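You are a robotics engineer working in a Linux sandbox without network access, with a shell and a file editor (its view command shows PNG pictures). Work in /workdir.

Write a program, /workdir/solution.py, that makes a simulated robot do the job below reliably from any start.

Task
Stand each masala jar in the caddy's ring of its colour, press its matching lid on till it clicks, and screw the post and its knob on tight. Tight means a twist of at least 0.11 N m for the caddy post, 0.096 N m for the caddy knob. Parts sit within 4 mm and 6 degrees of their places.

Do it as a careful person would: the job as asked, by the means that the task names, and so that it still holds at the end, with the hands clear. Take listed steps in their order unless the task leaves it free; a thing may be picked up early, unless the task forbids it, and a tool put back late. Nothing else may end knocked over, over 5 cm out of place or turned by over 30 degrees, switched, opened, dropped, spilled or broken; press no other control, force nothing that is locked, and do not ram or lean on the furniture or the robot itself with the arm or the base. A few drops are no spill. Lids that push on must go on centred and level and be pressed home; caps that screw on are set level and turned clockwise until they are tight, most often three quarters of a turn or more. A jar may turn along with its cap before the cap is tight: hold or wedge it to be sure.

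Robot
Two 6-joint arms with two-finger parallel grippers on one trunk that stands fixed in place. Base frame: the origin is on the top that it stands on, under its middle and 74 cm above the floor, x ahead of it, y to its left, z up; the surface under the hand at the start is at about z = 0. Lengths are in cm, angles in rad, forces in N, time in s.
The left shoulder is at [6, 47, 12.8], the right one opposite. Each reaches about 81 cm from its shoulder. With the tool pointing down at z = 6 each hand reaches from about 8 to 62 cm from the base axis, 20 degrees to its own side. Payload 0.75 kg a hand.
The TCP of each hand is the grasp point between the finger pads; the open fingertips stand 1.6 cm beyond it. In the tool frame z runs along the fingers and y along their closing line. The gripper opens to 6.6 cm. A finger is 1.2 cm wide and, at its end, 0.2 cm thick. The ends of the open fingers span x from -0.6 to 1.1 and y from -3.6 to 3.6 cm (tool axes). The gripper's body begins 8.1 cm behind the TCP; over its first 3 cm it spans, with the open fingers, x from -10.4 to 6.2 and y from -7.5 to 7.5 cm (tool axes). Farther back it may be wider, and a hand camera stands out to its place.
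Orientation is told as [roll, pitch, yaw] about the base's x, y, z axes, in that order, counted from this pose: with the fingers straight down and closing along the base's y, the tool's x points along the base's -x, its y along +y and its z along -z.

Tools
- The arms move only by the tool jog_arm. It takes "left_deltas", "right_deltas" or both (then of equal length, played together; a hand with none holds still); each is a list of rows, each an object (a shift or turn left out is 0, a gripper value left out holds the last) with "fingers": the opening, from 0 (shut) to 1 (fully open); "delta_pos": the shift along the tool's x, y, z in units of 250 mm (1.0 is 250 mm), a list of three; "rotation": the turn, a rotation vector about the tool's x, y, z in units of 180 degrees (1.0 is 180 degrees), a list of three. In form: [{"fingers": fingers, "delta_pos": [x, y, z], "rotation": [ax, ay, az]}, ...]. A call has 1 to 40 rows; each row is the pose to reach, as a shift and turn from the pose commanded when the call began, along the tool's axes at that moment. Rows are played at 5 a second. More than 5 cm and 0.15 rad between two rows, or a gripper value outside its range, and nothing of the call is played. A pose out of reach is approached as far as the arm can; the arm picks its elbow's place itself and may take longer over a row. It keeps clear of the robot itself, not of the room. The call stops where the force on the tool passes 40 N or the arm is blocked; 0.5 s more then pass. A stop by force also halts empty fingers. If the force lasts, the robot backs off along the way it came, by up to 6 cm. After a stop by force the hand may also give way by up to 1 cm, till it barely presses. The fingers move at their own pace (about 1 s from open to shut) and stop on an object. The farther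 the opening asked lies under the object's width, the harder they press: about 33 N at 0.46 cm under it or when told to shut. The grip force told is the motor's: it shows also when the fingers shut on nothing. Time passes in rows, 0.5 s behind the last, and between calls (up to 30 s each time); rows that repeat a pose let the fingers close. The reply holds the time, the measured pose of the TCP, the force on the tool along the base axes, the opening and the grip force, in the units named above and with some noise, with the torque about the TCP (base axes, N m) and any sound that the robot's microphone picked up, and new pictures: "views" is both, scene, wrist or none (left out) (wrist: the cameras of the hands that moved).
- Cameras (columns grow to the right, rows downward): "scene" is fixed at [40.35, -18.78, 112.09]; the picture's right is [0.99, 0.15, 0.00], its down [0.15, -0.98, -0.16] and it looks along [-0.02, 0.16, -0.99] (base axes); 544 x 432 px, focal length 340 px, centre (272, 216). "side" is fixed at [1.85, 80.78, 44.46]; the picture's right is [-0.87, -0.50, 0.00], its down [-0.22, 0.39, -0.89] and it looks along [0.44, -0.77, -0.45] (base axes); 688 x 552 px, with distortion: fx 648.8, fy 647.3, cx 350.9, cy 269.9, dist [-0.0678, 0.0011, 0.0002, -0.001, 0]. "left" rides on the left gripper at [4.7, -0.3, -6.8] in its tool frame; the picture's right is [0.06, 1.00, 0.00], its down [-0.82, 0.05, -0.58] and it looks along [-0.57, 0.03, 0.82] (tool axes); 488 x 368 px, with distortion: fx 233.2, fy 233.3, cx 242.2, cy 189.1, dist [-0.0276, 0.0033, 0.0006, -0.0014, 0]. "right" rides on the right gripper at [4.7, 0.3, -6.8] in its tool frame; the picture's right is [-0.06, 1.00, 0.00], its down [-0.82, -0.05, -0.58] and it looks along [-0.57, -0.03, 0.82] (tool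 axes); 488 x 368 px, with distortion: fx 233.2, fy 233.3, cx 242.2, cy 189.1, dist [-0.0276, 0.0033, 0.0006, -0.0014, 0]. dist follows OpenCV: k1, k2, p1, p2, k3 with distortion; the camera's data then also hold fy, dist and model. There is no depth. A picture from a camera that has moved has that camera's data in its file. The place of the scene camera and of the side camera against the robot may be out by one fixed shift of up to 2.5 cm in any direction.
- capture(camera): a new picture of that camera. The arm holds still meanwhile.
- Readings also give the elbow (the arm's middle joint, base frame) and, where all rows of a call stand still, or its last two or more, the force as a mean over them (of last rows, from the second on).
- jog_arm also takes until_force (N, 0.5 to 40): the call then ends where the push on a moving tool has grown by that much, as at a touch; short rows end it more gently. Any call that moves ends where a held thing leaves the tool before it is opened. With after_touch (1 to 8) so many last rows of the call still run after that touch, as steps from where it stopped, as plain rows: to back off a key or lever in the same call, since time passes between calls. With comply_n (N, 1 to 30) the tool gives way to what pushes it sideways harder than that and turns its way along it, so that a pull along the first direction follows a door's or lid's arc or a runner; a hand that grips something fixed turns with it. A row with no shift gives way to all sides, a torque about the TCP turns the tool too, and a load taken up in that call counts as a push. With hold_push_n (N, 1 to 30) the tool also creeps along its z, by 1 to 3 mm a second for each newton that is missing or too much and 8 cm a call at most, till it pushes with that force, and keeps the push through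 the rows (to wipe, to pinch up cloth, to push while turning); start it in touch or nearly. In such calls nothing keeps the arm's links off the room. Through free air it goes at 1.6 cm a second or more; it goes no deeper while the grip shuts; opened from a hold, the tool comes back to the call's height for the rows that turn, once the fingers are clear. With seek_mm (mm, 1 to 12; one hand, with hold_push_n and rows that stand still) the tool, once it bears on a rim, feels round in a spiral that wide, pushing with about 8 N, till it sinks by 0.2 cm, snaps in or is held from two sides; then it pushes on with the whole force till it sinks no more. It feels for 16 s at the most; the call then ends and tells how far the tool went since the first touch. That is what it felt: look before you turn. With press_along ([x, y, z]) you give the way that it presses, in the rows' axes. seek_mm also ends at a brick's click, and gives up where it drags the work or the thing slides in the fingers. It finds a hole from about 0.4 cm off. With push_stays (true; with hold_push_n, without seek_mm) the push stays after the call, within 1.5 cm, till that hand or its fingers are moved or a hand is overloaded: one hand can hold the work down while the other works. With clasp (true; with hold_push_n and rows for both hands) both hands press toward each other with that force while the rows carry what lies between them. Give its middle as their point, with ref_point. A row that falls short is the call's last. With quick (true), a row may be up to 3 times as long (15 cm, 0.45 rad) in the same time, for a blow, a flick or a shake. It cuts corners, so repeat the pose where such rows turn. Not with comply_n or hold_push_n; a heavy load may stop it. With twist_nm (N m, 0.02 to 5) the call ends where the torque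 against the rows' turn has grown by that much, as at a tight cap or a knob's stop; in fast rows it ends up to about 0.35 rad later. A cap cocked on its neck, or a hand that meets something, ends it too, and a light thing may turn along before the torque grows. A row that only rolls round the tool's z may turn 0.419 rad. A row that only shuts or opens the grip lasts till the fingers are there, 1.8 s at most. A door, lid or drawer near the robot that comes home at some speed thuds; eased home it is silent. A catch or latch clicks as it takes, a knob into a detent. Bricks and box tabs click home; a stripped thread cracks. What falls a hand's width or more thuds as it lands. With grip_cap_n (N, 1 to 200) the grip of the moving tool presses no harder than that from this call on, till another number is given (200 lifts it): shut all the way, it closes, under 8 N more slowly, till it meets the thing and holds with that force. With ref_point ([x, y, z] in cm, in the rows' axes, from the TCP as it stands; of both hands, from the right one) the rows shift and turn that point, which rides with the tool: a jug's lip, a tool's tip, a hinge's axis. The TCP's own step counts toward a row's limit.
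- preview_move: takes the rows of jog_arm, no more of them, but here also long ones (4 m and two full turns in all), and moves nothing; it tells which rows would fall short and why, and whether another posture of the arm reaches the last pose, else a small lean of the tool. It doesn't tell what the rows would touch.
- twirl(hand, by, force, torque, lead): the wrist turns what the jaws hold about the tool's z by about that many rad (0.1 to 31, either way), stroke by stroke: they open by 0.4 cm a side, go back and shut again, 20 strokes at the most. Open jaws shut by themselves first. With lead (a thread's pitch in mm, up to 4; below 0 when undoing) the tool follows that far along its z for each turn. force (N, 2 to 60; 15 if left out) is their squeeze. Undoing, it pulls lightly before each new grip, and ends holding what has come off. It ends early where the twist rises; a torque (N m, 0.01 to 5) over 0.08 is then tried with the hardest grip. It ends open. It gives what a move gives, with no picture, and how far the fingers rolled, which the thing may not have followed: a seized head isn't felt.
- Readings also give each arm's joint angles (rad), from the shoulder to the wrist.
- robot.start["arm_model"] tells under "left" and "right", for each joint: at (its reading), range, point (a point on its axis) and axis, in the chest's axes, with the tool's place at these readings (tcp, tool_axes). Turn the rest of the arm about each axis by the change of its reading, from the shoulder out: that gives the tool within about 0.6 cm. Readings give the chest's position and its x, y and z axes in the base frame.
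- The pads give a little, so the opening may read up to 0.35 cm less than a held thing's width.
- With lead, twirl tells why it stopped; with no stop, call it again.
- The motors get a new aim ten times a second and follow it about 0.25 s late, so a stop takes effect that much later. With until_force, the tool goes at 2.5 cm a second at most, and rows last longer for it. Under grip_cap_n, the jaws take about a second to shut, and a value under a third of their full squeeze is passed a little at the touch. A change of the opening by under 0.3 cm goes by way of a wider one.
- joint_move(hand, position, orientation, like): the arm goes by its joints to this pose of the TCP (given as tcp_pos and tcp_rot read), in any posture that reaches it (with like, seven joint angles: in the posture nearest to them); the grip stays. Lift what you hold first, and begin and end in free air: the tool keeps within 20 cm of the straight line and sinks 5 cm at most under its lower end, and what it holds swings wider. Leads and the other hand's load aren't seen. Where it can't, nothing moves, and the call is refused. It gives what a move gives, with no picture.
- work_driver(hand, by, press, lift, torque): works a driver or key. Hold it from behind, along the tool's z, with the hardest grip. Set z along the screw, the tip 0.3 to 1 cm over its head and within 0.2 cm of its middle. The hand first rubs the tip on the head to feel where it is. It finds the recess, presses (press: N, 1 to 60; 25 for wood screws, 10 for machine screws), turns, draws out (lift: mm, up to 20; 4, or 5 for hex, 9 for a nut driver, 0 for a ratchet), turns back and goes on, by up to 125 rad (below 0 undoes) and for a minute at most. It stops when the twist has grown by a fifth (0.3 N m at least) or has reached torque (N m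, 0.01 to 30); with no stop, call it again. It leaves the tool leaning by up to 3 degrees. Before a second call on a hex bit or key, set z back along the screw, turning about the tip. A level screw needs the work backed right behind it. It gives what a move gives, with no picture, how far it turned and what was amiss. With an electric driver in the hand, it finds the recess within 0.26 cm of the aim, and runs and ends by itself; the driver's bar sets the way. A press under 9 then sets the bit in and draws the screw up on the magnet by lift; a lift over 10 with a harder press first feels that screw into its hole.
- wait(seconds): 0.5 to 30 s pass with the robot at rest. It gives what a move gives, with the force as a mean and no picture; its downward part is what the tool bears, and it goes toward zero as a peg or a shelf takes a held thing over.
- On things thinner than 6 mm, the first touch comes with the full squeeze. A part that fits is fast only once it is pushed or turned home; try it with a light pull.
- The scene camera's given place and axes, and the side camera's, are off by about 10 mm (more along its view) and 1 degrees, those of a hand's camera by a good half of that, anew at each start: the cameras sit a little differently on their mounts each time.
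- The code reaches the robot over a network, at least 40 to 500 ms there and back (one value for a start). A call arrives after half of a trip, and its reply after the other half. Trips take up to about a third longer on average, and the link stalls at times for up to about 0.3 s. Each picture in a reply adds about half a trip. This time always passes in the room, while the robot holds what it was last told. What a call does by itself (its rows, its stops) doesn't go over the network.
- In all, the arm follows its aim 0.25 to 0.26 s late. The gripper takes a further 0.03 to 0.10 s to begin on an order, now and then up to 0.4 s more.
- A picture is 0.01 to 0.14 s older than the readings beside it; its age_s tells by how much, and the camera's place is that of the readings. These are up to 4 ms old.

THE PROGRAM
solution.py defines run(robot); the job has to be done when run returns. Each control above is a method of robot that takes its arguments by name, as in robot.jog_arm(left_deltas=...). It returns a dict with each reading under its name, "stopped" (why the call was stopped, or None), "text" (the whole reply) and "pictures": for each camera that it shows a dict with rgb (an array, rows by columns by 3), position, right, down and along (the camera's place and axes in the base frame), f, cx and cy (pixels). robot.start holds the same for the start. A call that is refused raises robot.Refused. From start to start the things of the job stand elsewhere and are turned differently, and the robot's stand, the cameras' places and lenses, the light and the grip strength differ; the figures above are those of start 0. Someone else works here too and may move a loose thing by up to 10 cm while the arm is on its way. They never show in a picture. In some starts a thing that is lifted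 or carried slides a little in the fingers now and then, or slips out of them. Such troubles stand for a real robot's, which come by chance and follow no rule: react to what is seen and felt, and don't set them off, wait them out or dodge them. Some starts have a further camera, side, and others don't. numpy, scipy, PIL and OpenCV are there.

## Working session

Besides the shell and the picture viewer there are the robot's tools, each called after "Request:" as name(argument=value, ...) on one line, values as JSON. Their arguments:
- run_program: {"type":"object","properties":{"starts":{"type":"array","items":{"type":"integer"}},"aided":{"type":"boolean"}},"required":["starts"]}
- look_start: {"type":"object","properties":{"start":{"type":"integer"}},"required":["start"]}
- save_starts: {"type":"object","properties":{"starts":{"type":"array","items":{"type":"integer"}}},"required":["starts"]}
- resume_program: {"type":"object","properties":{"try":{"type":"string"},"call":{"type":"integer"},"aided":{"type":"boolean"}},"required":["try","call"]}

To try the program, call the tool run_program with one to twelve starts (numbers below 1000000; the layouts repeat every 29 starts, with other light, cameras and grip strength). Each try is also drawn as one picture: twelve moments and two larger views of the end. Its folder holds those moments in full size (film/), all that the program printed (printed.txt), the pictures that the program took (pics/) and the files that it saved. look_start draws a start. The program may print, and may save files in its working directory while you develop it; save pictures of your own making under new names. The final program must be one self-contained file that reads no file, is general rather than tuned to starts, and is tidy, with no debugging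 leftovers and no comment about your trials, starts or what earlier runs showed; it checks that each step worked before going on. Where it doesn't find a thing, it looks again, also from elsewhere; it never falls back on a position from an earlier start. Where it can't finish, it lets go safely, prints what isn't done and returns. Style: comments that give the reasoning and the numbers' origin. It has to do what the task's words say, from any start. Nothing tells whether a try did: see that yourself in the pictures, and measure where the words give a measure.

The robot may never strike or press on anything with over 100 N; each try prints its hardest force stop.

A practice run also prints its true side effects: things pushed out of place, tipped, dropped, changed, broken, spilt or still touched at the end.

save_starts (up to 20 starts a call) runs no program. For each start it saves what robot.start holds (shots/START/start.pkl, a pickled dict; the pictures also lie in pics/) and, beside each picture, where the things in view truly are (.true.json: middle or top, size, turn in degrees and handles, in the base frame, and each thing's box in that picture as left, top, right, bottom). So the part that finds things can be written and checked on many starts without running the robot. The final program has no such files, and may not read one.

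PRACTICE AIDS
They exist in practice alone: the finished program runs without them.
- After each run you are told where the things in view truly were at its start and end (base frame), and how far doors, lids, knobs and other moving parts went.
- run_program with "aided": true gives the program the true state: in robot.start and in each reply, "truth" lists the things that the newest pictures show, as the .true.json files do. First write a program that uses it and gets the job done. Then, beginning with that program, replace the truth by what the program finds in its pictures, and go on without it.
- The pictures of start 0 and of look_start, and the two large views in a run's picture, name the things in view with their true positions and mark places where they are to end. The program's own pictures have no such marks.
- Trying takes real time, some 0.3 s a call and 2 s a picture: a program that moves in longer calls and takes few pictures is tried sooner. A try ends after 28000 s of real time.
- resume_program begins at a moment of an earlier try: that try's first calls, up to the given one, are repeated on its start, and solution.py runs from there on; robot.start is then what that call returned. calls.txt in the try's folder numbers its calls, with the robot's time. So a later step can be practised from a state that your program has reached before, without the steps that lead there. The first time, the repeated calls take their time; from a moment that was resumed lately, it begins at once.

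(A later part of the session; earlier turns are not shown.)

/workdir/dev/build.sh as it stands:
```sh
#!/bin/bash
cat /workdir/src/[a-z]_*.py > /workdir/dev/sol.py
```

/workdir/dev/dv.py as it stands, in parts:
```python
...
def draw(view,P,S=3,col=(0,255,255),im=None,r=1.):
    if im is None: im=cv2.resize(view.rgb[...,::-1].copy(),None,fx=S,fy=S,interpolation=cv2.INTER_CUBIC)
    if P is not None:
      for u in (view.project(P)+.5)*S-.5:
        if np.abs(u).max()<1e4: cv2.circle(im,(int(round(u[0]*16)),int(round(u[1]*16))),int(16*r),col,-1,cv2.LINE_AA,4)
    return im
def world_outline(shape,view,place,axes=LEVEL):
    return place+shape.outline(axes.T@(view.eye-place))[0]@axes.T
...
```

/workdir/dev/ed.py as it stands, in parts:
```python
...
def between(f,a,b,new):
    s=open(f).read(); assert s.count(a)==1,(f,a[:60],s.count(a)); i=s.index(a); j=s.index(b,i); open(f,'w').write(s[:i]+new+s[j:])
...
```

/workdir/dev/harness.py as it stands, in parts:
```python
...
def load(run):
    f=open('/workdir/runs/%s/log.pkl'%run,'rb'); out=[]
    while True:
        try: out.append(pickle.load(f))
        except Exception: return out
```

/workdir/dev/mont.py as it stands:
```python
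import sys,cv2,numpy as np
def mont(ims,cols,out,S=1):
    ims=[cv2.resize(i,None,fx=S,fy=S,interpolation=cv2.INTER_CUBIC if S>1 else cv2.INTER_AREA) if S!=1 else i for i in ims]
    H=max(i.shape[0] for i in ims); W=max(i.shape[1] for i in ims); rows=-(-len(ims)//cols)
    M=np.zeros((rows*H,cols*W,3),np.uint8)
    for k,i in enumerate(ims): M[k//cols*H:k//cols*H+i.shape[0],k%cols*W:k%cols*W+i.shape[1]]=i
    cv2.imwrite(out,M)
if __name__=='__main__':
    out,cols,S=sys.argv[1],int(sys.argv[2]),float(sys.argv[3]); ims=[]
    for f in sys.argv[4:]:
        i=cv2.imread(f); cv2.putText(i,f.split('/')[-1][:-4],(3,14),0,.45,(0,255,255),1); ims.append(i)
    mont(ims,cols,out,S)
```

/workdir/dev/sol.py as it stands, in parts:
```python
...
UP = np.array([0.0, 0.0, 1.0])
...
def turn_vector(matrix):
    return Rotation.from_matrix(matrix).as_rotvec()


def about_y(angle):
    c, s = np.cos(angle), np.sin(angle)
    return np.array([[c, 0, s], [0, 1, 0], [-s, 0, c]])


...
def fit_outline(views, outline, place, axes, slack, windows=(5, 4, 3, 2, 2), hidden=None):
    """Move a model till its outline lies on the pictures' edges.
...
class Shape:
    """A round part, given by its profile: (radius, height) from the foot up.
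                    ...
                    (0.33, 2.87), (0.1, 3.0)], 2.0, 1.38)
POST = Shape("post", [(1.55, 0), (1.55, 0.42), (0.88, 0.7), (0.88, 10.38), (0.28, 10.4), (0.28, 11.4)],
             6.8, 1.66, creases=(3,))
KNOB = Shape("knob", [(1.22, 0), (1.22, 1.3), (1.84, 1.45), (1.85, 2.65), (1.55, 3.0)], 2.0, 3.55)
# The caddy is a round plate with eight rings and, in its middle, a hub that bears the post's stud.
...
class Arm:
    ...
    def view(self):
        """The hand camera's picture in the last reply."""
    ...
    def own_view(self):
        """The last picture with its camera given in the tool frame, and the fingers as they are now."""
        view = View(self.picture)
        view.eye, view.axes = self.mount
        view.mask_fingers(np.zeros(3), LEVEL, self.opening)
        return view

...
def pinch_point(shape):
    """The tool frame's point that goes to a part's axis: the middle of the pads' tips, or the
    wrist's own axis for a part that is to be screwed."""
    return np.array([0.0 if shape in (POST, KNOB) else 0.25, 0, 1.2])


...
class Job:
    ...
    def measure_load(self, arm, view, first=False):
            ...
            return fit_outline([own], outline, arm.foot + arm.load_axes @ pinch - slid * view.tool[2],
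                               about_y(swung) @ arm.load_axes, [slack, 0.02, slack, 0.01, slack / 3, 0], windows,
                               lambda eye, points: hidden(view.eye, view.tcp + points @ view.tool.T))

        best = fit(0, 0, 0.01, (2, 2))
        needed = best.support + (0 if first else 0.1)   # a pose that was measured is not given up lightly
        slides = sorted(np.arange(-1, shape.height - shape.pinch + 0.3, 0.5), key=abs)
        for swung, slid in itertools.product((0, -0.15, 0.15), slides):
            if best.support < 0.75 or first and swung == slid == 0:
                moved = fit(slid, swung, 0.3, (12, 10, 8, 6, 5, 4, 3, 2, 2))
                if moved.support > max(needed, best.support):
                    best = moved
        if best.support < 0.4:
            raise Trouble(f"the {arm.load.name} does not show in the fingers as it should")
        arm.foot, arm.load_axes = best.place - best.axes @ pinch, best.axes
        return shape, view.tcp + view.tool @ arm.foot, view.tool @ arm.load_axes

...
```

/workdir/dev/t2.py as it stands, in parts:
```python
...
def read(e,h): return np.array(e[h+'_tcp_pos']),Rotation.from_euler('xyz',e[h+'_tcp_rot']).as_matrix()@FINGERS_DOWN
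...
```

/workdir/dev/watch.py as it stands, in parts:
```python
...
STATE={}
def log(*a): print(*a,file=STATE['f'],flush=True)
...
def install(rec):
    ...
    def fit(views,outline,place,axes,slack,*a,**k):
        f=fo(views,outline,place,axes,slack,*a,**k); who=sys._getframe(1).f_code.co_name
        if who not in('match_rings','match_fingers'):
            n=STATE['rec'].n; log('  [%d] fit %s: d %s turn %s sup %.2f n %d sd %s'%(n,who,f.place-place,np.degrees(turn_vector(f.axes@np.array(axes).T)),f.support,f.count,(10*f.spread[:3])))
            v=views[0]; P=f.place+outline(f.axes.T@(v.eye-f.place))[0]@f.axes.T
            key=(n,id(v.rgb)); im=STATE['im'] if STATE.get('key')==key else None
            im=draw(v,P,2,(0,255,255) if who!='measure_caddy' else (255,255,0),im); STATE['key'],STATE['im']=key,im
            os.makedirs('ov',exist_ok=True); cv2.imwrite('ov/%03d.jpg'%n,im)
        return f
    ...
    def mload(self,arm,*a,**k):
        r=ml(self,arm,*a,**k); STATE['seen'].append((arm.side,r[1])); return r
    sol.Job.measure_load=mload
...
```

View /tmp/m.png

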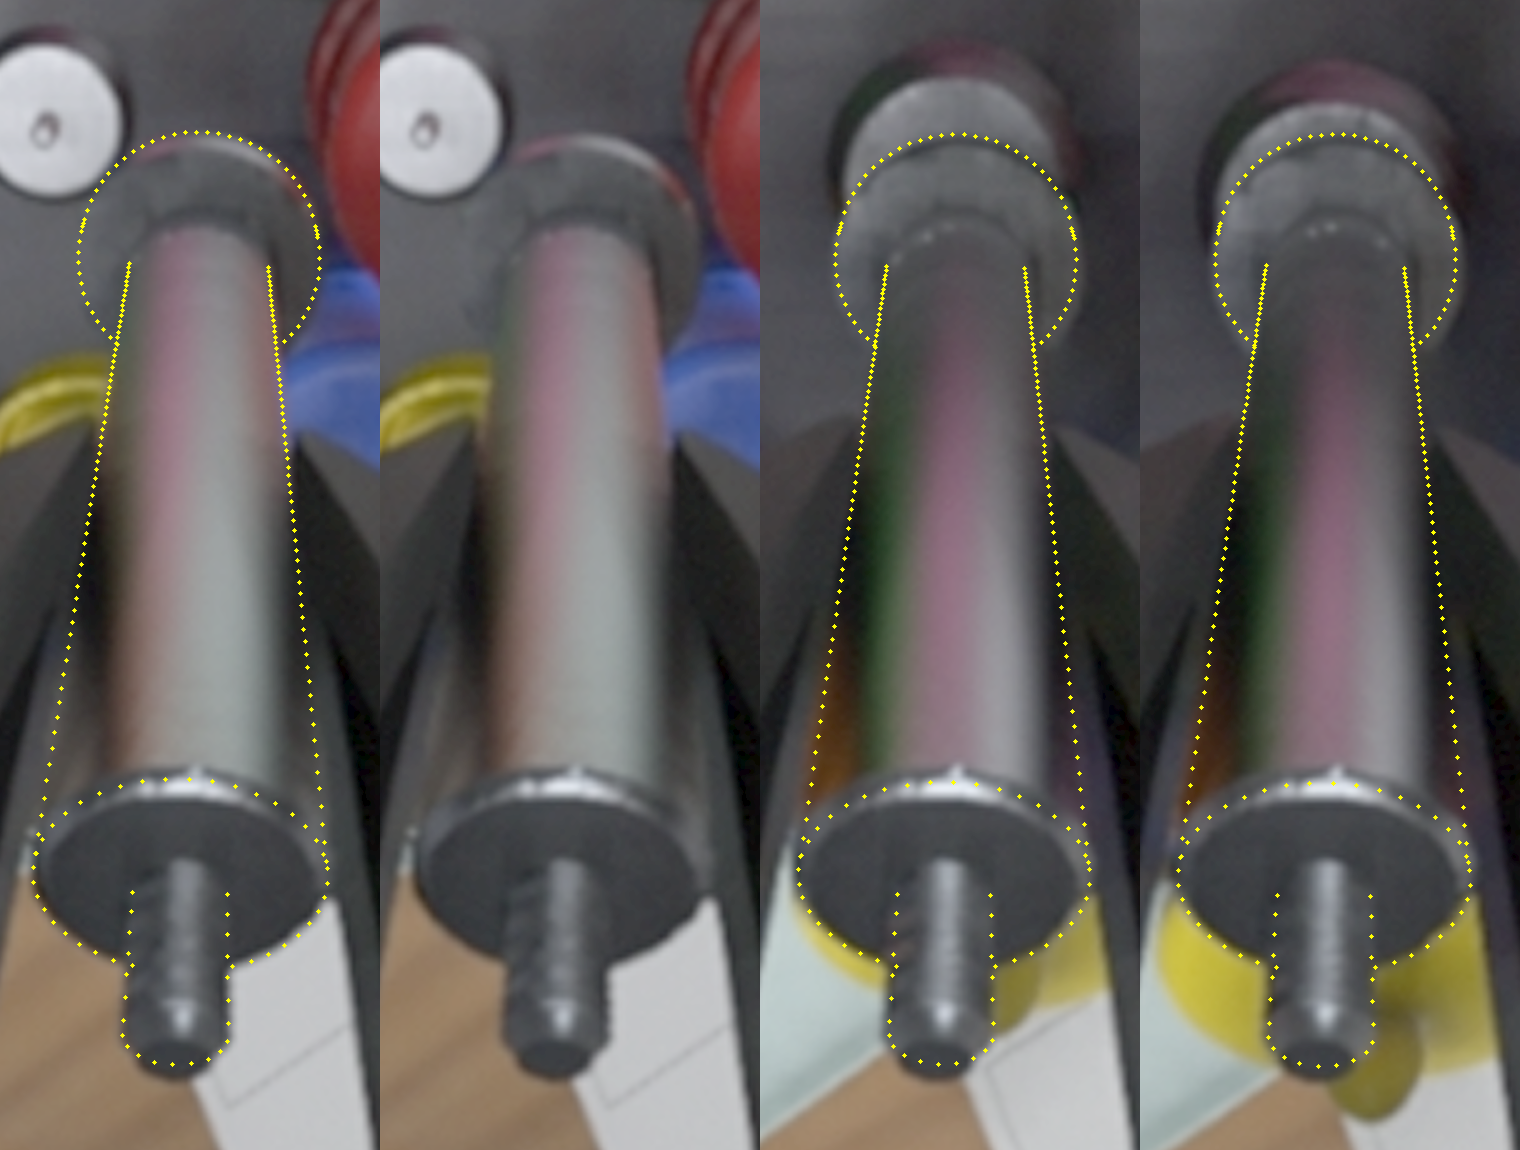

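```bash
cd /workdir; ls runs; cat > dev/t15.py <<'EOF'
from harness import *
import glob
for r in sorted(glob.glob('runs/*/log.pkl')):
    run=r.split('/')[1]
    if run<'009': continue
    try: L=load(run)
    except Exception as e: print(run,e); continue
    out=[(e['n'],h) for e in L for h in ('left','right') if h in (e.get('pictures') or {}) and 1.6<e[h+'_width']<1.72]
    print(run,len(L),out,[os.path.basename(p) for p in glob.glob('runs/%s/*.pkl'%run)][:4])
EOF
python3 dev/t15.py; cat dev/t13.py
```

```text
003_start0
004_start0
004_start1
005_start0
005_start1
006_start0
007_start0
008_start0
009_start0
010_start0
011_start0
012_start0
013_start0
014_start0
015_start1
015_start13
015_start19
015_start22
015_start5
015_start8
016_start13
016_start8
017_start8
018_start8
019_start8
020_start8
021_start8
022_start8
009_start0 21 [(75, 'left'), (76, 'left'), (77, 'left'), (85, 'left'), (87, 'left')] ['state_87.pkl', 'state_79.pkl', 'log.pkl', 'state_85.pkl']
010_start0 25 [(81, 'left'), (103, 'left')] ['state_103.pkl', 'state_86.pkl', 'log.pkl']
011_start0 4 [(103, 'left')] ['log.pkl']
012_start0 56 [(103, 'left')] ['state_156.pkl', 'log.pkl']
013_start0 9 [] ['state_162.pkl', 'state_164.pkl', 'log.pkl', 'state_160.pkl']
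014_start0 36 [] ['state_189.pkl', 'log.pkl']
015_start1 28 [] ['log.pkl', 'state_27.pkl']
015_start13 28 [] ['log.pkl', 'state_27.pkl']
015_start19 28 [] ['log.pkl', 'state_27.pkl']
015_start22 28 [] ['log.pkl', 'state_27.pkl']
015_start5 20 [] ['log.pkl']
015_start8 28 [] ['log.pkl', 'state_27.pkl']
016_start13 7 [] ['log.pkl']
016_start8 7 [] ['log.pkl']
017_start8 165 [] ['state_125.pkl', 'state_141.pkl', 'state_76.pkl', 'state_156.pkl']
018_start8 44 [] ['state_156.pkl', 'state_189.pkl', 'log.pkl', 'state_173.pkl']
019_start8 20 [] ['state_189.pkl', 'log.pkl']
020_start8 8 [] ['state_189.pkl', 'log.pkl']
021_start8 158 [(325, 'left'), (327, 'left')] ['state_318.pkl', 'state_225.pkl', 'state_277.pkl', 'state_289.pkl']
022_start8 14 [(325, 'left'), (327, 'left'), (331, 'left')] ['state_318.pkl', 'log.pkl']
from watch import *
from dv import *
run='021_start8'
L={e['n']:e for e in load(run)}
job=pickle.load(open('/workdir/runs/%s/state_318.pkl'%run,'rb')); arm=job.arms[0]
arm.reply=L[324]; tcp,ax=arm.pose; part=job.bench.part(POST)
arm.load=part; arm.load_axes=ax.T; arm.foot=pinch_point(POST)-ax.T@UP*POST.pinch; print(arm.foot); ims=[]
fo=sol.fit_outline
def f(*a,**k):
    r=fo(*a,**k); print('%.2f'%r.support,end=' '); return r
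sol.fit_outline=f
for n in (325,327):
    arm.reply=L[n]; view=arm.view(); t=time.time(); ld=job.measure_load(arm,view,n==325); print('\nfoot',arm.foot,np.degrees(turn_vector(arm.load_axes@ax)),ld[1],time.time()-t)
    ims.append(draw(view,world_outline(POST,view,ld[1],ld[2]),3)[:800,500:1000])
mont(ims,2,'/workdir/tmp/a.png')
```

```bash
cd /workdir; cat > dev/t16.py <<'EOF'
from watch import *
from dv import *
import sys
P2=Shape("post", [(1.55, 0), (1.55, 0.45), (0.88, 0.6), (0.88, 10.32), (0.8, 10.4), (0.29, 10.41), (0.29, 11.38), (0.18, 11.5)],6.8, 1.66, creases=(4,))
cases=[]
for run,ns in (('022_start8',(325,327,331)),('021_start8',(325,327))):
    L={e['n']:e for e in load(run)}
    job=pickle.load(open('/workdir/runs/021_start8/state_318.pkl','rb')); arm=job.arms[0]
    arm.reply=L[324]; tcp,ax=arm.pose
    for n in ns:
        arm.reply=L[n]; v=arm.view(); cases.append((run,n,arm.own_view(),ax.T,v.tool[2]))
L0=load('009_start0')
import glob
st=pickle.load(open('/workdir/runs/009_start0/state_79.pkl','rb')) if 0 else None
ims=[]
for run,n,own,la,down in cases:
  for shape in (P2,):
    pinch=shape.pinch*UP
    def outline(eye):
        p,t=shape.outline(eye+pinch); return p-pinch,t
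    res=[]
    for swung in (0,-.15,.15):
      for slid in np.arange(-1,4.9,.5):
        f=fit_outline([own],outline,pinch_point(POST)-slid*down,about_y(swung)@la,[.05,.02,.3,.005,.05,0],(12,10,8,6,5,4,3,2,2))
        res.append((f.support,f.count,swung,slid,f))
    res.sort(key=lambda r:-r[0])
    print(run,n)
    for r in res[:7]: print('   %.2f %d from %.2f %.1f'%r[:4],r[4].place,np.degrees(turn_vector(r[4].axes@la.T)),10*r[4].spread[:3])
    f=fit_outline([own],outline,pinch_point(POST),la,[.03,.02,.1,.005,.01,0],(6,5,4,3,2,2)); print('   tight %.2f'%f.support,f.place,np.degrees(turn_vector(f.axes@la.T)))
    f=res[0][4]
    im=cv2.resize((255*(own.rgb/255.)**.6).astype(np.uint8)[...,::-1],None,fx=4,fy=4,interpolation=cv2.INTER_CUBIC)
    ims.append(draw(own,world_outline(shape,own,f.place-f.axes@pinch,f.axes),4,im=im,r=1.5)[250:1200,800:1130])
cv2.imwrite('/tmp/m.png',np.hstack(ims))
EOF
python3 dev/t16.py
```

```text
022_start8 325
   0.73 72 from 0.00 0.5 [-0.027  0.006  0.983] [-0.276  1.225  0.   ] [0.149 0.035 0.16 ]
   0.73 72 from 0.15 0.0 [-0.028  0.006  0.983] [-0.282  1.228 -0.021] [0.149 0.035 0.16 ]
   0.73 72 from 0.15 0.5 [-0.031  0.006  0.987] [-0.287  1.242 -0.022] [0.149 0.035 0.16 ]
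   0.72 71 from 0.00 -0.5 [-0.025  0.006  0.978] [-0.294  1.185  0.   ] [0.15  0.035 0.161]
   0.72 71 from 0.00 0.0 [-0.027  0.006  0.981] [-0.286  1.208  0.   ] [0.149 0.035 0.16 ]
   0.52 49 from 0.15 -1.0 [-0.033 -0.004  0.165] [0.063 2.958 0.005] [0.373 0.057 0.279]
   0.52 49 from 0.15 -0.5 [-0.03  -0.014  0.208] [-0.057  2.867 -0.004] [0.258 0.052 0.233]
   tight 0.73 [-0.024  0.006  0.977] [-0.286  1.164  0.   ]
022_start8 327
   0.68 66 from -0.15 -0.5 [-0.028  0.002  0.974] [-0.039  1.11   0.003] [0.158 0.037 0.169]
   0.67 65 from 0.00 -0.5 [-0.03   0.002  0.977] [-0.028  1.137  0.   ] [0.158 0.037 0.169]
   0.67 65 from 0.00 0.0 [-0.027  0.002  0.974] [-0.039  1.124  0.   ] [0.158 0.037 0.169]
   0.53 50 from 0.00 -1.0 [-0.015 -0.003  0.515] [-0.031  1.819  0.   ] [0.216 0.045 0.245]
   0.47 51 from 0.15 1.5 [-0.019 -0.001  2.671] [0.315 3.987 0.024] [0.259 0.054 0.359]
   0.44 44 from 0.15 0.0 [0.162 0.019 0.985] [-0.26   4.134 -0.02 ] [0.18  0.044 0.196]
   0.42 42 from 0.15 0.5 [0.164 0.02  0.981] [-0.264  4.084 -0.02 ] [0.181 0.045 0.197]
   tight 0.69 [-0.024  0.002  0.971] [-0.044  1.086 -0.   ]
022_start8 331
   0.57 56 from 0.15 0.5 [ 0.098 -0.017  0.969] [0.297 2.996 0.022] [0.164 0.041 0.178]
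   0.56 52 from 0.00 -1.0 [-0.037 -0.004  0.347] [ 0.029  2.423 -0.   ] [0.28  0.044 0.231]
   0.55 54 from 0.00 -0.5 [ 0.096 -0.021  0.971] [ 0.34   3.005 -0.   ] [0.164 0.041 0.179]
   0.55 54 from 0.00 0.0 [ 0.098 -0.02   0.969] [ 0.323  2.976 -0.   ] [0.164 0.042 0.177]
   0.54 53 from 0.15 0.0 [ 0.095 -0.018  0.973] [0.304 3.008 0.023] [0.165 0.042 0.18 ]
   0.46 49 from -0.15 2.5 [0.177 0.037 3.885] [-0.256 -3.165  0.019] [0.29  0.05  0.587]
   0.44 48 from 0.00 3.0 [0.175 0.037 3.883] [-0.259 -3.123 -0.   ] [0.29  0.05  0.601]
   tight 0.64 [-0.025  0.003  0.971] [-0.015  1.118 -0.   ]
021_start8 325
   0.69 81 from 0.15 4.5 [0.133 0.07  4.879] [-0.893  5.073 -0.067] [0.211 0.048 0.42 ]
   0.68 80 from 0.15 4.0 [0.137 0.071 4.868] [-0.862  5.05  -0.065] [0.209 0.048 0.419]
   0.66 78 from 0.00 4.5 [0.135 0.071 4.873] [-0.865  5.051  0.   ] [0.21  0.049 0.418]
   0.66 78 from 0.15 3.5 [0.146 0.071 4.85 ] [-0.883  4.975 -0.066] [0.213 0.049 0.424]
   0.65 77 from 0.00 3.5 [0.147 0.071 4.843] [-0.877  4.902  0.   ] [0.212 0.048 0.421]
   0.64 76 from 0.00 4.0 [0.139 0.072 4.861] [-0.871  4.993  0.   ] [0.21  0.048 0.418]
   0.57 64 from 0.15 2.5 [-0.014  0.044  3.126] [-0.336  8.702 -0.025] [0.268 0.054 0.375]
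   tight 0.36 [0.057 0.026 1.195] [-0.241  1.609  0.   ]
021_start8 327
   0.69 79 from 0.00 2.5 [0.278 0.006 3.683] [ 0.399  7.853 -0.   ] [0.23  0.044 0.372]
   0.69 79 from 0.15 3.0 [0.265 0.007 3.707] [0.377 7.994 0.028] [0.221 0.044 0.361]
   0.69 79 from 0.15 3.5 [0.269 0.008 3.701] [0.351 7.986 0.026] [0.221 0.045 0.363]
   0.68 77 from 0.00 2.0 [0.268 0.006 3.695] [ 0.377  7.931 -0.   ] [0.219 0.045 0.362]
   0.68 77 from 0.00 3.0 [0.277 0.008 3.685] [ 0.362  7.884 -0.   ] [0.226 0.045 0.368]
   0.66 75 from 0.00 1.5 [0.272 0.006 3.69 ] [ 0.389  7.887 -0.   ] [0.223 0.045 0.367]
   0.65 75 from 0.15 2.0 [0.263 0.008 3.706] [0.374 7.995 0.028] [0.218 0.045 0.36 ]
   tight 0.37 [0.016 0.046 1.336] [-0.652  0.426  0.   ]
```

View /tmp/m.png

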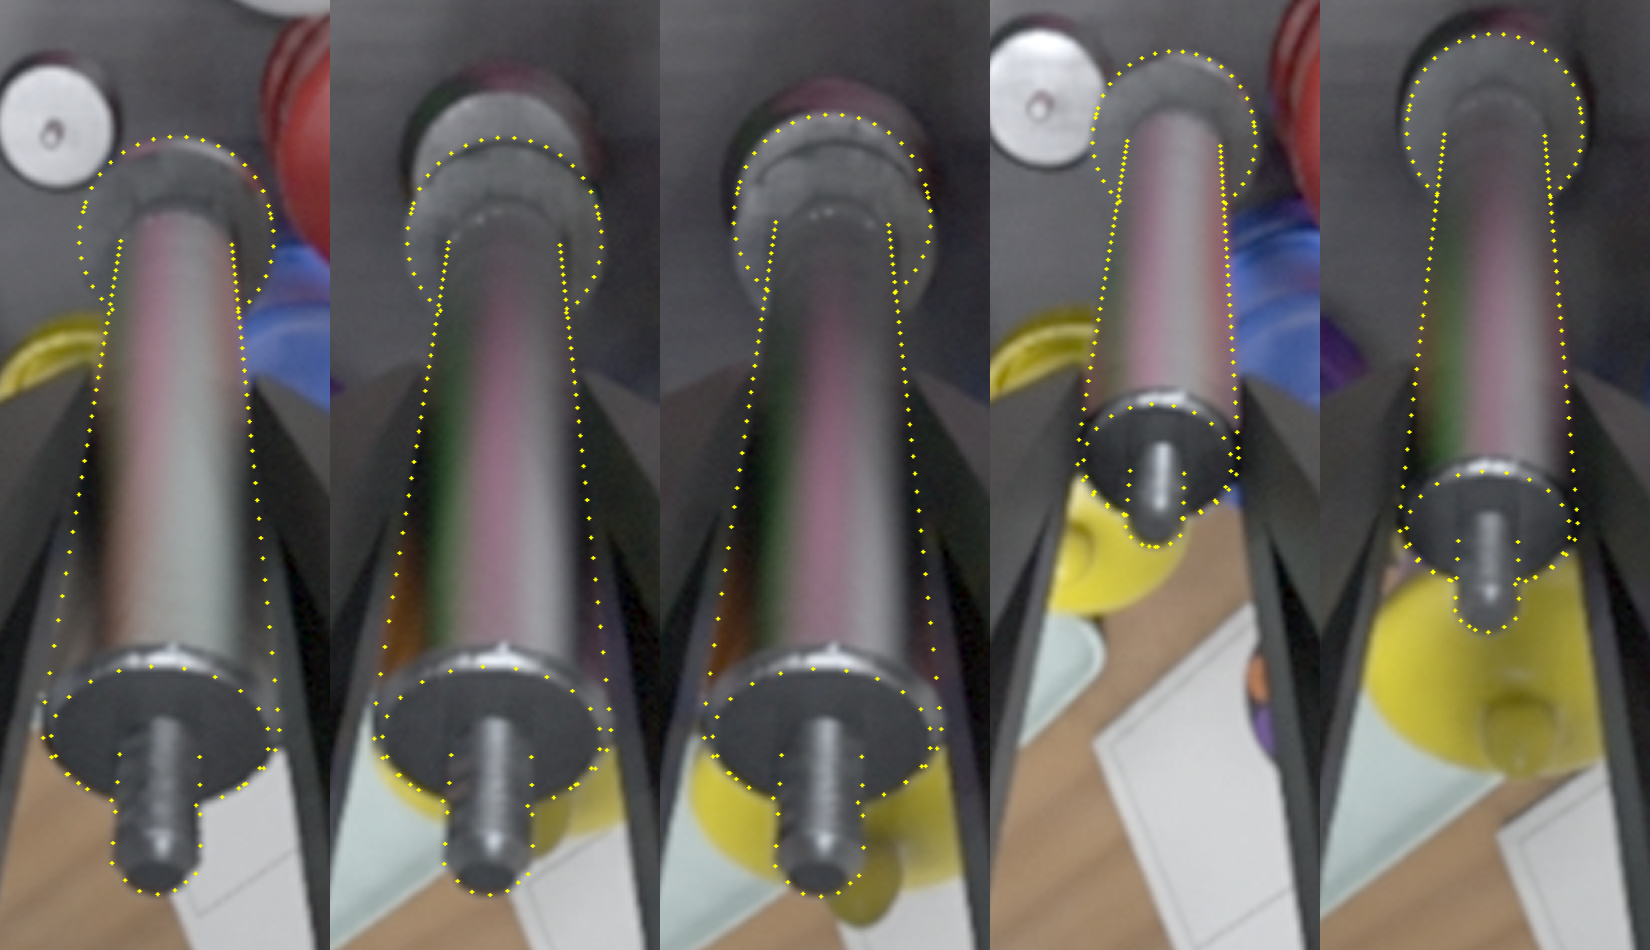

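```bash
cd /workdir; cat > dev/e.sh <<'EOF'
#!/bin/bash
cd /workdir; PYTHONPATH=dev:$PYTHONPATH python3 -c "from ed import *; import sys; exec(sys.stdin.read())" && bash dev/build.sh
EOF
chmod +x dev/e.sh; dev/e.sh <<'EOF'
between(C,'POST = Shape(','KNOB = Shape','''POST = Shape("post", [(1.55, 0), (1.55, 0.45), (0.88, 0.6), (0.88, 10.32), (0.8, 10.4), (0.29, 10.41),
                      (0.29, 11.38), (0.18, 11.5)], 6.8, 1.66, creases=(4,))
''')
sub(G,'best.support < 0.75 or first','best.support < 0.7 or first')
sub('/workdir/dev/watch.py',"if who not in('match_rings','match_fingers'):","if who not in('match_rings','match_fingers','fit'):")
sub('/workdir/dev/watch.py',"r=ml(self,arm,*a,**k); STATE['seen'].append((arm.side,r[1])); return r","""f0,a0=arm.foot,arm.load_axes
        r=ml(self,arm,*a,**k); STATE['seen'].append((arm.side,r[1])); n=STATE['rec'].n; v=a[0]
        log('  [%d] load: d %s turn %s'%(n,arm.foot-f0,np.degrees(turn_vector(arm.load_axes@a0.T))),'foot',arm.foot,'at',r[1])
        im=draw(v,r[1]+r[0].outline(r[2].T@(v.eye-r[1]))[0]@r[2].T,2,(255,0,255)); STATE['key'],STATE['im']=(n,id(v.rgb)),im
        os.makedirs('ov',exist_ok=True); cv2.imwrite('ov/%03d.jpg'%n,im)
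        return r""")
EOF
```

```text
(no output)
```

Request:
resume_program(try="021_start8", call=318, aided=true)

```text
start 8: the program crashed; ended at 714 s after 51 calls; force stops 0; side effects: none; picture: runs/023_start8/film.png
truly, at the start (base frame, cm): spice caddy middle [37.1, 3.5, 1.5], turned -92.0 degrees; masala jar middle [37.1, -17.5, 3.6], turned -90.0 degrees; masala jar middle [46.9, 24.5, 3.6], turned -50.0 degrees; masala jar middle [13.6, 28.4, 3.2], turned 63.0 degrees; masala jar middle [48.8, -27.3, 3.6], turned 123.0 degrees; masala jar middle [42.7, 54.1, 3.2], turned 113.0 degrees; masala jar middle [56.5, -41.4, 3.2], turned 58.0 degrees; masala jar middle [37.3, 43.3, 3.6], turned 172.0 degrees; masala jar middle [46.9, -17.5, 3.6], turned -170.0 degrees; masala jar lid middle [27.2, 29.4, 1.9], turned -31.0 degrees; masala jar lid middle [7.2, -29.2, 1.5], turned 118.0 degrees; masala jar lid middle [27.3, -36.5, 1.9], turned -90.0 degrees; masala jar lid middle [32.4, 52.5, 1.5], turned 7.0 degrees; masala jar lid middle [37.0, -36.3, 1.9], turned -134.0 degrees; masala jar lid middle [27.3, 43.5, 1.9], turned -90.0 degrees; masala jar lid middle [27.9, -20.4, 1.9], turned 1.0 degrees
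truly, at the end (base frame, cm): spice caddy middle [37.1, 3.4, 1.5], turned -92.0 degrees; masala jar middle [46.3, 3.0, 4.4], turned -82.0 degrees; masala jar middle [43.4, -3.2, 4.4], turned -110.0 degrees; masala jar middle [36.8, -5.6, 4.4], turned 113.0 degrees; masala jar middle [30.5, -2.8, 4.4], turned -129.0 degrees; masala jar middle [28.0, 3.8, 4.4], turned 43.0 degrees; masala jar middle [30.9, 9.9, 4.4], turned 109.0 degrees; masala jar middle [37.5, 12.6, 4.4], turned 131.0 degrees; masala jar middle [43.7, 9.7, 4.4], turned -92.0 degrees; masala jar lid middle [46.3, 3.0, 8.7], turned -41.0 degrees; masala jar lid middle [43.4, -3.2, 8.6], turned -155.0 degrees; masala jar lid middle [36.8, -5.6, 8.6], turned -59.0 degrees; masala jar lid middle [30.5, -2.7, 8.7], turned -67.0 degrees; masala jar lid middle [28.0, 3.8, 8.6], turned -81.0 degrees; masala jar lid middle [30.9, 9.9, 8.6], turned -136.0 degrees; masala jar lid middle [37.5, 12.6, 8.7], turned 113.0 degrees
blue jar True 318
yellow jar True 318
red jar True 318
purple jar True 318
orange jar True 318
green jar True 318
white jar True 318
pink jar True 318
blue lid True 318
yellow lid True 318
red lid True 318
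purple lid True 318
orange lid True 318
green lid True 318
white lid True 318
pink lid True 318
2.4 False 0.02 [36.764  3.089  3.174] [-2.1, 3.1, -1.8]
7.2 False 0.022 [36.718  3.012  3.021] [-1.2, 3.0, 2.5]
12.1 False 0.055 [36.778  2.99   2.9  ] [-2.2, 3.0, 0.0]
16.9 False 0.049 [36.642  3.019  2.81 ] [-5.6, 7.2, -0.8]
21.5 True -0.068 [36.628  3.035  2.758] [2.7, -3.5, 2.4]
[0.203]
Traceback (most recent call last):
  File "solution.py", line 7, in run
    if part.seat is None: job.trip(part)
                          ~~~~~~~~^^^^^^
  File "/workdir/dev/watch.py", line 41, in g
    try: r=f(self,*a,**k)
           ~^^^^^^^^^^^^^
  File "/workdir/dev/sol.py", line 1338, in trip
    self.check_seat(arm, part, self.let_go(arm))
    ~~~~~~~~~~~~~~~^^^^^^^^^^^^^^^^^^^^^^^^^^^^^
  File "/workdir/dev/watch.py", line 41, in g
    try: r=f(self,*a,**k)
           ~^^^^^^^^^^^^^
  File "/workdir/dev/sol.py", line 1317, in check_seat
    raise Trouble(f"the {part.name} sits {np.linalg.norm(miss):.1f} cm and "
sol.Trouble: the post sits 0.4 cm and 0 degrees off
```

```bash
cd /workdir; cat runs/023_start8/detail.txt | cut -c1-200; sed -n '11,70p' runs/023_start8/replies.txt | cut -c1-260; ls runs/023_start8/ov;  python3 dev/mont.py /tmp/m.png 3 0.6 runs/023_start8/ov/3{25,27}.jpg $(ls runs/023_start8/ov/*.jpg | tail -n +5)
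```

```text
[318 t=579.6] trip post
[318 t=579.6] plan post
  plan left lean 0.00 yaws -0.14 -0.96 from [48.467 41.163  0.2  ] wait None
[318 t=579.6] pick left post 
  [319] fit spot: d [-0.096  0.067  0.303] turn [ 0. -0. -0.] sup 0.73 n 109 sd [0.192 0.056 0.669]
  [321] steer r -0.05 t -0.06 z 0.17 ang 0.007 F [1.5, -0.5, 2.0]
  [321] fit pick: d [ 0.07   0.014 -0.1  ] turn [ 0. -0. -0.] sup 0.66 n 99 sd [0.162 0.046 0.343]
  [322] steer r 0.04 t -0.05 z 0.22 ang 0.009 F [0.5, 0.6, 1.9]
  [323] steer r 0.10 t -0.06 z -0.03 ang 0.009 F [0.6, -0.1, 1.9]
  width 1.66 grip 32.8
[324 t=589.8] bring_over left 
  [325] load: d [0.078 0.09  0.032] turn [-0.382  1.214  0.   ] foot [0.16  0.09  7.944] at [38.733  6.229 14.428]
  [325] fit measure_caddy: d [-0.019  0.003  0.282] turn [0.    0.    0.049] sup 0.63 n 417 sd [0.035 0.045 0.124]
  [325] fit bring_over: d [-0.024  0.034 -0.019] turn [0. 0. 0.] sup 0.78 n 76 sd [0.09  0.121 0.291]
  [327] steer r -0.10 t 0.00 z -0.27 ang 0.004 F [6.5, -9.1, 0.1]
  [327] load: d [-0.005 -0.025 -0.002] turn [ 0.191 -0.027 -0.   ] foot [0.155 0.065 7.942] at [36.541  3.125  4.188]
  [328] steer r 0.12 t 0.03 z 0.42 ang 0.008 F [3.3, -7.0, 0.0]
  [329] steer r 0.08 t 0.03 z -0.01 ang 0.007 F [5.0, -6.8, 1.0]
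  [330] steer r -0.16 t 0.05 z -0.39 ang 0.006 F [6.3, -9.2, -0.3]
  [331] steer r -0.09 t 0.04 z -0.25 ang 0.005 F [-0.9, 1.1, -3.0]
  [332] steer r -0.04 t 0.04 z -0.15 ang 0.006 F [-1.1, 0.9, -2.8]
[332 t=606.9] find_thread left  
  [333] steer r 0.16 t 0.06 z 0.62 ang 0.010 F [4.7, -5.9, -1.0]
  [334] steer r -0.04 t 0.03 z -0.25 ang 0.010 F [4.1, -6.0, 0.3]
  [335] load: d [-0.029 -0.021 -0.003] turn [ 0.138 -0.198  0.   ] foot [0.127 0.044 7.938] at [36.601  3.071  2.334]
[335 t=609.9] screw left 
  [339] steer r 0.01 t 0.01 z -0.02 ang 0.006 F [-5.2, 6.8, -1.9]
  [339] fit regrip: d [-0.109 -0.208 -0.048] turn [-0.  0.  0.] sup 0.47 n 67 sd [0.034 0.133 0.232]
  [340] steer r -0.00 t 0.07 z -0.01 ang 0.005 F [-5.7, 6.4, -1.2]
  [345] steer r 0.18 t -0.14 z 0.10 ang 0.002 F [2.0, -1.5, 2.1]
  [345] fit regrip: d [-0.092 -0.152 -0.042] turn [-0.  0.  0.] sup 0.52 n 75 sd [0.035 0.13  0.184]
  [346] steer r -0.05 t 0.03 z -0.46 ang 0.007 F [2.9, -4.1, 1.9]
  [351] steer r -0.03 t -0.17 z -0.00 ang 0.008 F [-2.2, 3.5, 0.5]
  [351] fit regrip: d [-0.151 -0.097  0.011] turn [-0.  0.  0.] sup 0.54 n 77 sd [0.034 0.119 0.16 ]
  [356] steer r 0.10 t 0.04 z -0.16 ang 0.004 F [1.7, -2.6, 1.1]
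  [356] fit regrip: d [-0.006 -0.14   0.01 ] turn [-0.  0.  0.] sup 0.49 n 69 sd [0.034 0.122 0.163]
  [357] steer r -0.03 t 0.12 z -0.05 ang 0.003 F [-0.1, -0.2, 0.3]
  [358] steer r -0.01 t 0.06 z -0.08 ang 0.003 F [-2.9, 4.8, -0.5]
  [364] steer r -0.00 t -0.08 z 0.03 ang 0.014 F [-4.5, 6.6, -2.0]
  [364] fit regrip: d [ 0.017 -0.15  -0.084] turn [0. 0. 0.] sup 0.52 n 74 sd [0.033 0.122 0.135]
  [365] steer r -0.06 t -0.04 z -0.06 ang 0.013 F [-5.1, 7.1, -1.0]
[369 t=713.9] check_seat left post 
  [369] fit measure_caddy: d [ 0.078  0.01  -0.094] turn [-0.     0.     0.148] sup 0.58 n 448 sd [0.04 0.04 0.1 ]
  [369] fit check_seat: d [-0.01   0.027 -0.162] turn [-0.022  0.14  -0.   ] sup 0.83 n 123 sd [0.106 0.16  0.807]
  TROUBLE in check_seat the post sits 0.4 cm and 0 degrees off
  TROUBLE in trip the post sits 0.4 cm and 0 degrees off
328 t=603.4 bring_over jog_arm {'left_deltas': 1} | [37.2, 3.49, 12.05] [0.019, -0.028, -0.924] F[3.3, -7.0, 0.0] T[0.13, 0.06, -0.02] w1.66 g32.8 | 
329 t=604.3 bring_over jog_arm {'left_deltas': 1} | [37.19, 3.51, 12.04] [0.019, -0.026, -0.923] F[5.0, -6.8, 1.0] T[0.12, 0.05, -0.02] w1.66 g33.4 | 
330 t=605.1 bring_over jog_arm {'left_deltas': 1} | [37.1, 3.67, 11.66] [0.019, -0.019, -0.923] F[6.3, -9.2, -0.3] T[0.12, 0.01, 0.01] w1.66 g33.2 | 
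331 t=606.0 bring_over jog_arm {'left_deltas': 1} | [37.12, 3.62, 11.8] [0.019, -0.021, -0.923] F[-0.9, 1.1, -3.0] T[-0.11, -0.09, 0.02] w1.66 g32.9 | 
332 t=606.9 bring_over jog_arm {'left_deltas': 1} | [37.13, 3.61, 11.9] [0.019, -0.025, -0.923] F[-1.1, 0.9, -2.8] T[-0.1, -0.11, -0.01] w1.66 g33.1 | 
333 t=607.8 find_thread jog_arm {'left_deltas': 1} | [37.23, 3.49, 11.75] [0.02, -0.031, -0.923] F[4.7, -5.9, -1.0] T[0.12, 0.05, -0.01] w1.66 g32.9 | 
334 t=608.6 find_thread jog_arm {'left_deltas': 1} | [37.1, 3.63, 10.23] [0.018, -0.03, -0.923] F[4.1, -6.0, 0.3] T[0.01, 0.04, 0.01] w1.6 g32.8 | 
335 t=609.9 find_thread jog_arm {'left_deltas': 3, 'views': 'wrist'} | [37.09, 3.63, 10.2] [0.018, -0.03, -0.923] F[3.7, -6.7, -0.3] T[0.04, 0.03, 0.0] w1.6 g33.3 | 
336 t=616.7 screw jog_arm {'left_deltas': 17, 'twist_nm': 0.1} | [37.29, 3.63, 11.04] [-0.017, 0.006, 2.972] F[-2.1, 3.1, -1.8] T[-0.02, -0.01, 0.02] w1.6 g32.8 | 
337 t=618.2 screw jog_arm {'left_deltas': 1} | [37.25, 3.6, 11.04] [-0.016, 0.004, 2.972] F[0.3, -0.9, 0.2] T[0.08, -0.03, 0.0] w3.46 g0.1 | 
338 t=625.6 screw jog_arm {'left_deltas': 34} | [37.2, 3.59, 11.14] [-0.047, -0.03, 1.483] F[-2.2, 3.9, -1.2] T[-0.04, -0.02, 0.0] w3.46 g0.2 | 
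339 t=626.9 screw jog_arm {'left_deltas': 3, 'views': 'wrist'} | [37.29, 3.47, 11.11] [-0.033, -0.045, 1.48] F[-5.2, 6.8, -1.9] T[-0.08, -0.11, -0.05] w3.46 g0.2 | 
340 t=627.9 screw jog_arm {'left_deltas': 1} | [37.23, 3.3, 11.1] [-0.032, -0.047, 1.478] F[-5.7, 6.4, -1.2] T[-0.11, -0.11, 0.01] w3.46 g0.1 | 
341 t=629.2 screw jog_arm {'left_deltas': 1} | [37.1, 3.27, 11.1] [-0.033, -0.049, 1.48] F[-2.7, 6.0, 1.2] T[-0.05, 0.05, -0.01] w1.66 g32.8 | 
342 t=637.9 screw jog_arm {'left_deltas': 34, 'twist_nm': 0.1} | [37.27, 3.36, 10.97] [-0.035, -0.007, 2.974] F[-1.2, 3.0, 2.5] T[-0.04, 0.23, 0.03] w1.66 g33.3 | 
343 t=638.9 screw jog_arm {'left_deltas': 1} | [37.31, 3.3, 10.97] [-0.031, -0.005, 2.97] F[-1.3, 0.5, 0.5] T[0.18, 0.06, 0.03] w3.45 g0.0 | 
344 t=646.4 screw jog_arm {'left_deltas': 34} | [37.21, 3.17, 11.12] [-0.033, -0.046, 1.475] F[-4.4, 7.8, -0.9] T[-0.07, -0.09, 0.02] w3.45 g0.0 | 
345 t=647.7 screw jog_arm {'left_deltas': 3, 'views': 'wrist'} | [37.22, 3.16, 11.07] [-0.032, -0.049, 1.48] F[2.0, -1.5, 2.1] T[0.12, 0.02, -0.01] w3.45 g0.1 | 
346 t=648.6 screw jog_arm {'left_deltas': 1} | [37.14, 3.28, 10.61] [-0.026, -0.056, 1.48] F[2.9, -4.1, 1.9] T[0.12, 0.04, 0.0] w3.45 g0.1 | 
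347 t=649.9 screw jog_arm {'left_deltas': 1} | [37.15, 3.3, 10.5] [-0.024, -0.054, 1.48] F[3.0, -3.8, 1.3] T[0.1, 0.01, 0.02] w1.64 g32.6 | 
348 t=657.4 screw jog_arm {'left_deltas': 34, 'twist_nm': 0.1} | [37.25, 3.36, 10.4] [-0.037, -0.012, 2.876] F[-2.2, 3.0, 0.0] T[-0.01, 0.13, 0.06] w1.64 g32.9 | 
349 t=658.9 screw jog_arm {'left_deltas': 1} | [37.24, 3.35, 10.39] [-0.035, -0.014, 2.876] F[0.2, -0.8, 0.3] T[0.04, -0.01, 0.0] w3.45 g0.1 | 
350 t=666.3 screw jog_arm {'left_deltas': 34} | [37.08, 3.26, 10.82] [-0.035, -0.047, 1.475] F[-2.4, 2.4, 0.4] T[0.04, -0.06, 0.0] w3.45 g0.1 | 
351 t=667.6 screw jog_arm {'left_deltas': 3, 'views': 'wrist'} | [37.13, 3.29, 10.85] [-0.035, -0.046, 1.475] F[-2.2, 3.5, 0.5] T[0.03, -0.02, 0.01] w3.45 g0.0 | 
352 t=669.0 screw jog_arm {'left_deltas': 1} | [37.14, 3.3, 10.78] [-0.034, -0.049, 1.475] F[-5.2, 7.2, 0.1] T[-0.08, -0.04, 0.02] w1.65 g32.9 | 
353 t=676.5 screw jog_arm {'left_deltas': 34, 'twist_nm': 0.1} | [37.21, 3.4, 10.65] [-0.031, -0.012, 2.967] F[-5.6, 7.2, -0.8] T[-0.02, 0.04, 0.05] w1.66 g33.9 | 
354 t=677.6 screw jog_arm {'left_deltas': 1} | [37.33, 3.33, 10.69] [-0.033, -0.007, 2.962] F[-3.1, 5.8, -0.7] T[-0.04, 0.04, -0.02] w3.43 g0.0 | 
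355 t=685.0 screw jog_arm {'left_deltas': 34} | [37.28, 3.27, 10.72] [-0.035, -0.045, 1.474] F[-2.0, 3.9, 0.3] T[-0.04, -0.09, -0.01] w3.43 g0.1 | 
356 t=686.4 screw jog_arm {'left_deltas': 3, 'views': 'wrist'} | [37.24, 3.33, 10.6] [-0.033, -0.049, 1.477] F[1.7, -2.6, 1.1] T[0.1, 0.0, -0.01] w3.43 g0.0 | 
357 t=687.3 screw jog_arm {'left_deltas': 1} | [37.23, 3.34, 10.55] [-0.033, -0.049, 1.478] F[-0.1, -0.2, 0.3] T[0.08, -0.01, -0.01] w3.43 g0.1 | 
358 t=688.2 screw jog_arm {'left_deltas': 1} | [37.19, 3.29, 10.52] [-0.033, -0.049, 1.478] F[-2.9, 4.8, -0.5] T[-0.02, -0.05, 0.02] w3.43 g0.1 | 
359 t=689.5 screw jog_arm {'left_deltas': 1} | [37.15, 3.24, 10.5] [-0.032, -0.047, 1.478] F[2.2, -3.3, 3.3] T[0.08, 0.08, 0.0] w1.65 g33.3 | 
360 t=697.0 screw jog_arm {'left_deltas': 34, 'twist_nm': 0.1} | [37.24, 3.38, 10.42] [-0.031, -0.003, -3.105] F[-0.7, 0.0, 1.1] T[-0.02, -0.06, -0.18] w1.63 g32.9 | stopped in row 34 (left hand): the torque grew by the amount asked; the commanded pose is now 
361 t=697.8 screw jog_arm {'left_deltas': 1} | [37.25, 3.39, 10.41] [-0.031, -0.005, -3.1] F[2.7, -3.5, 2.4] T[0.26, -0.01, -0.07] w1.63 g33.0 | 
362 t=698.9 screw jog_arm {'left_deltas': 1} | [37.18, 3.35, 10.41] [-0.03, -0.007, -3.1] F[-1.7, 3.3, -1.1] T[-0.07, -0.05, -0.05] w3.44 g0.1 | 
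363 t=706.1 screw jog_arm {'left_deltas': 32} | [37.02, 3.29, 10.82] [-0.03, -0.039, 1.499] F[-4.3, 6.1, -0.7] T[-0.08, -0.02, -0.03] w3.44 g0.1 | 
364 t=707.4 screw jog_arm {'left_deltas': 3, 'views': 'wrist'} | [37.08, 3.36, 10.74] [-0.026, -0.049, 1.49] F[-4.5, 6.6, -2.0] T[-0.11, -0.07, -0.01] w3.44 g0.0 | 
365 t=708.5 screw jog_arm {'left_deltas': 1} | [37.1, 3.28, 10.68] [-0.026, -0.049, 1.489] F[-5.1, 7.1, -1.0] T[-0.12, -0.09, -0.01] w3.44 g0.0 | 
366 t=709.8 screw jog_arm {'left_deltas': 1} | [37.13, 3.3, 10.68] [-0.028, -0.05, 1.489] F[-4.1, 6.2, 1.0] T[-0.1, -0.01, 0.01] w1.63 g33.2 | 
367 t=710.7 screw jog_arm {'left_deltas': 1} | [37.13, 3.29, 10.68] [-0.025, -0.053, 1.414] F[0.2, -0.3, 3.7] T[0.0, 0.14, 0.21] w1.63 g33.2 | 
368 t=712.2 screw jog_arm {'left_deltas': 1} | [37.12, 3.28, 10.67] [-0.025, -0.053, 1.414] F[0.7, 0.1, 0.7] T[0.06, 0.02, 0.01] w3.46 g0.0 | 
369 t=713.9 screw jog_arm {'left_deltas': 5, 'views': 'wrist'} | [36.44, 4.37, 21.48] [-0.021, -0.058, 1.401] F[-1.5, 3.3, -2.2] T[-0.08, -0.12, -0.03] w3.46 g0.0 | 
319.jpg
321.jpg
325.jpg
327.jpg
335.jpg
339.jpg
345.jpg
351.jpg
356.jpg
364.jpg
369.jpg
```

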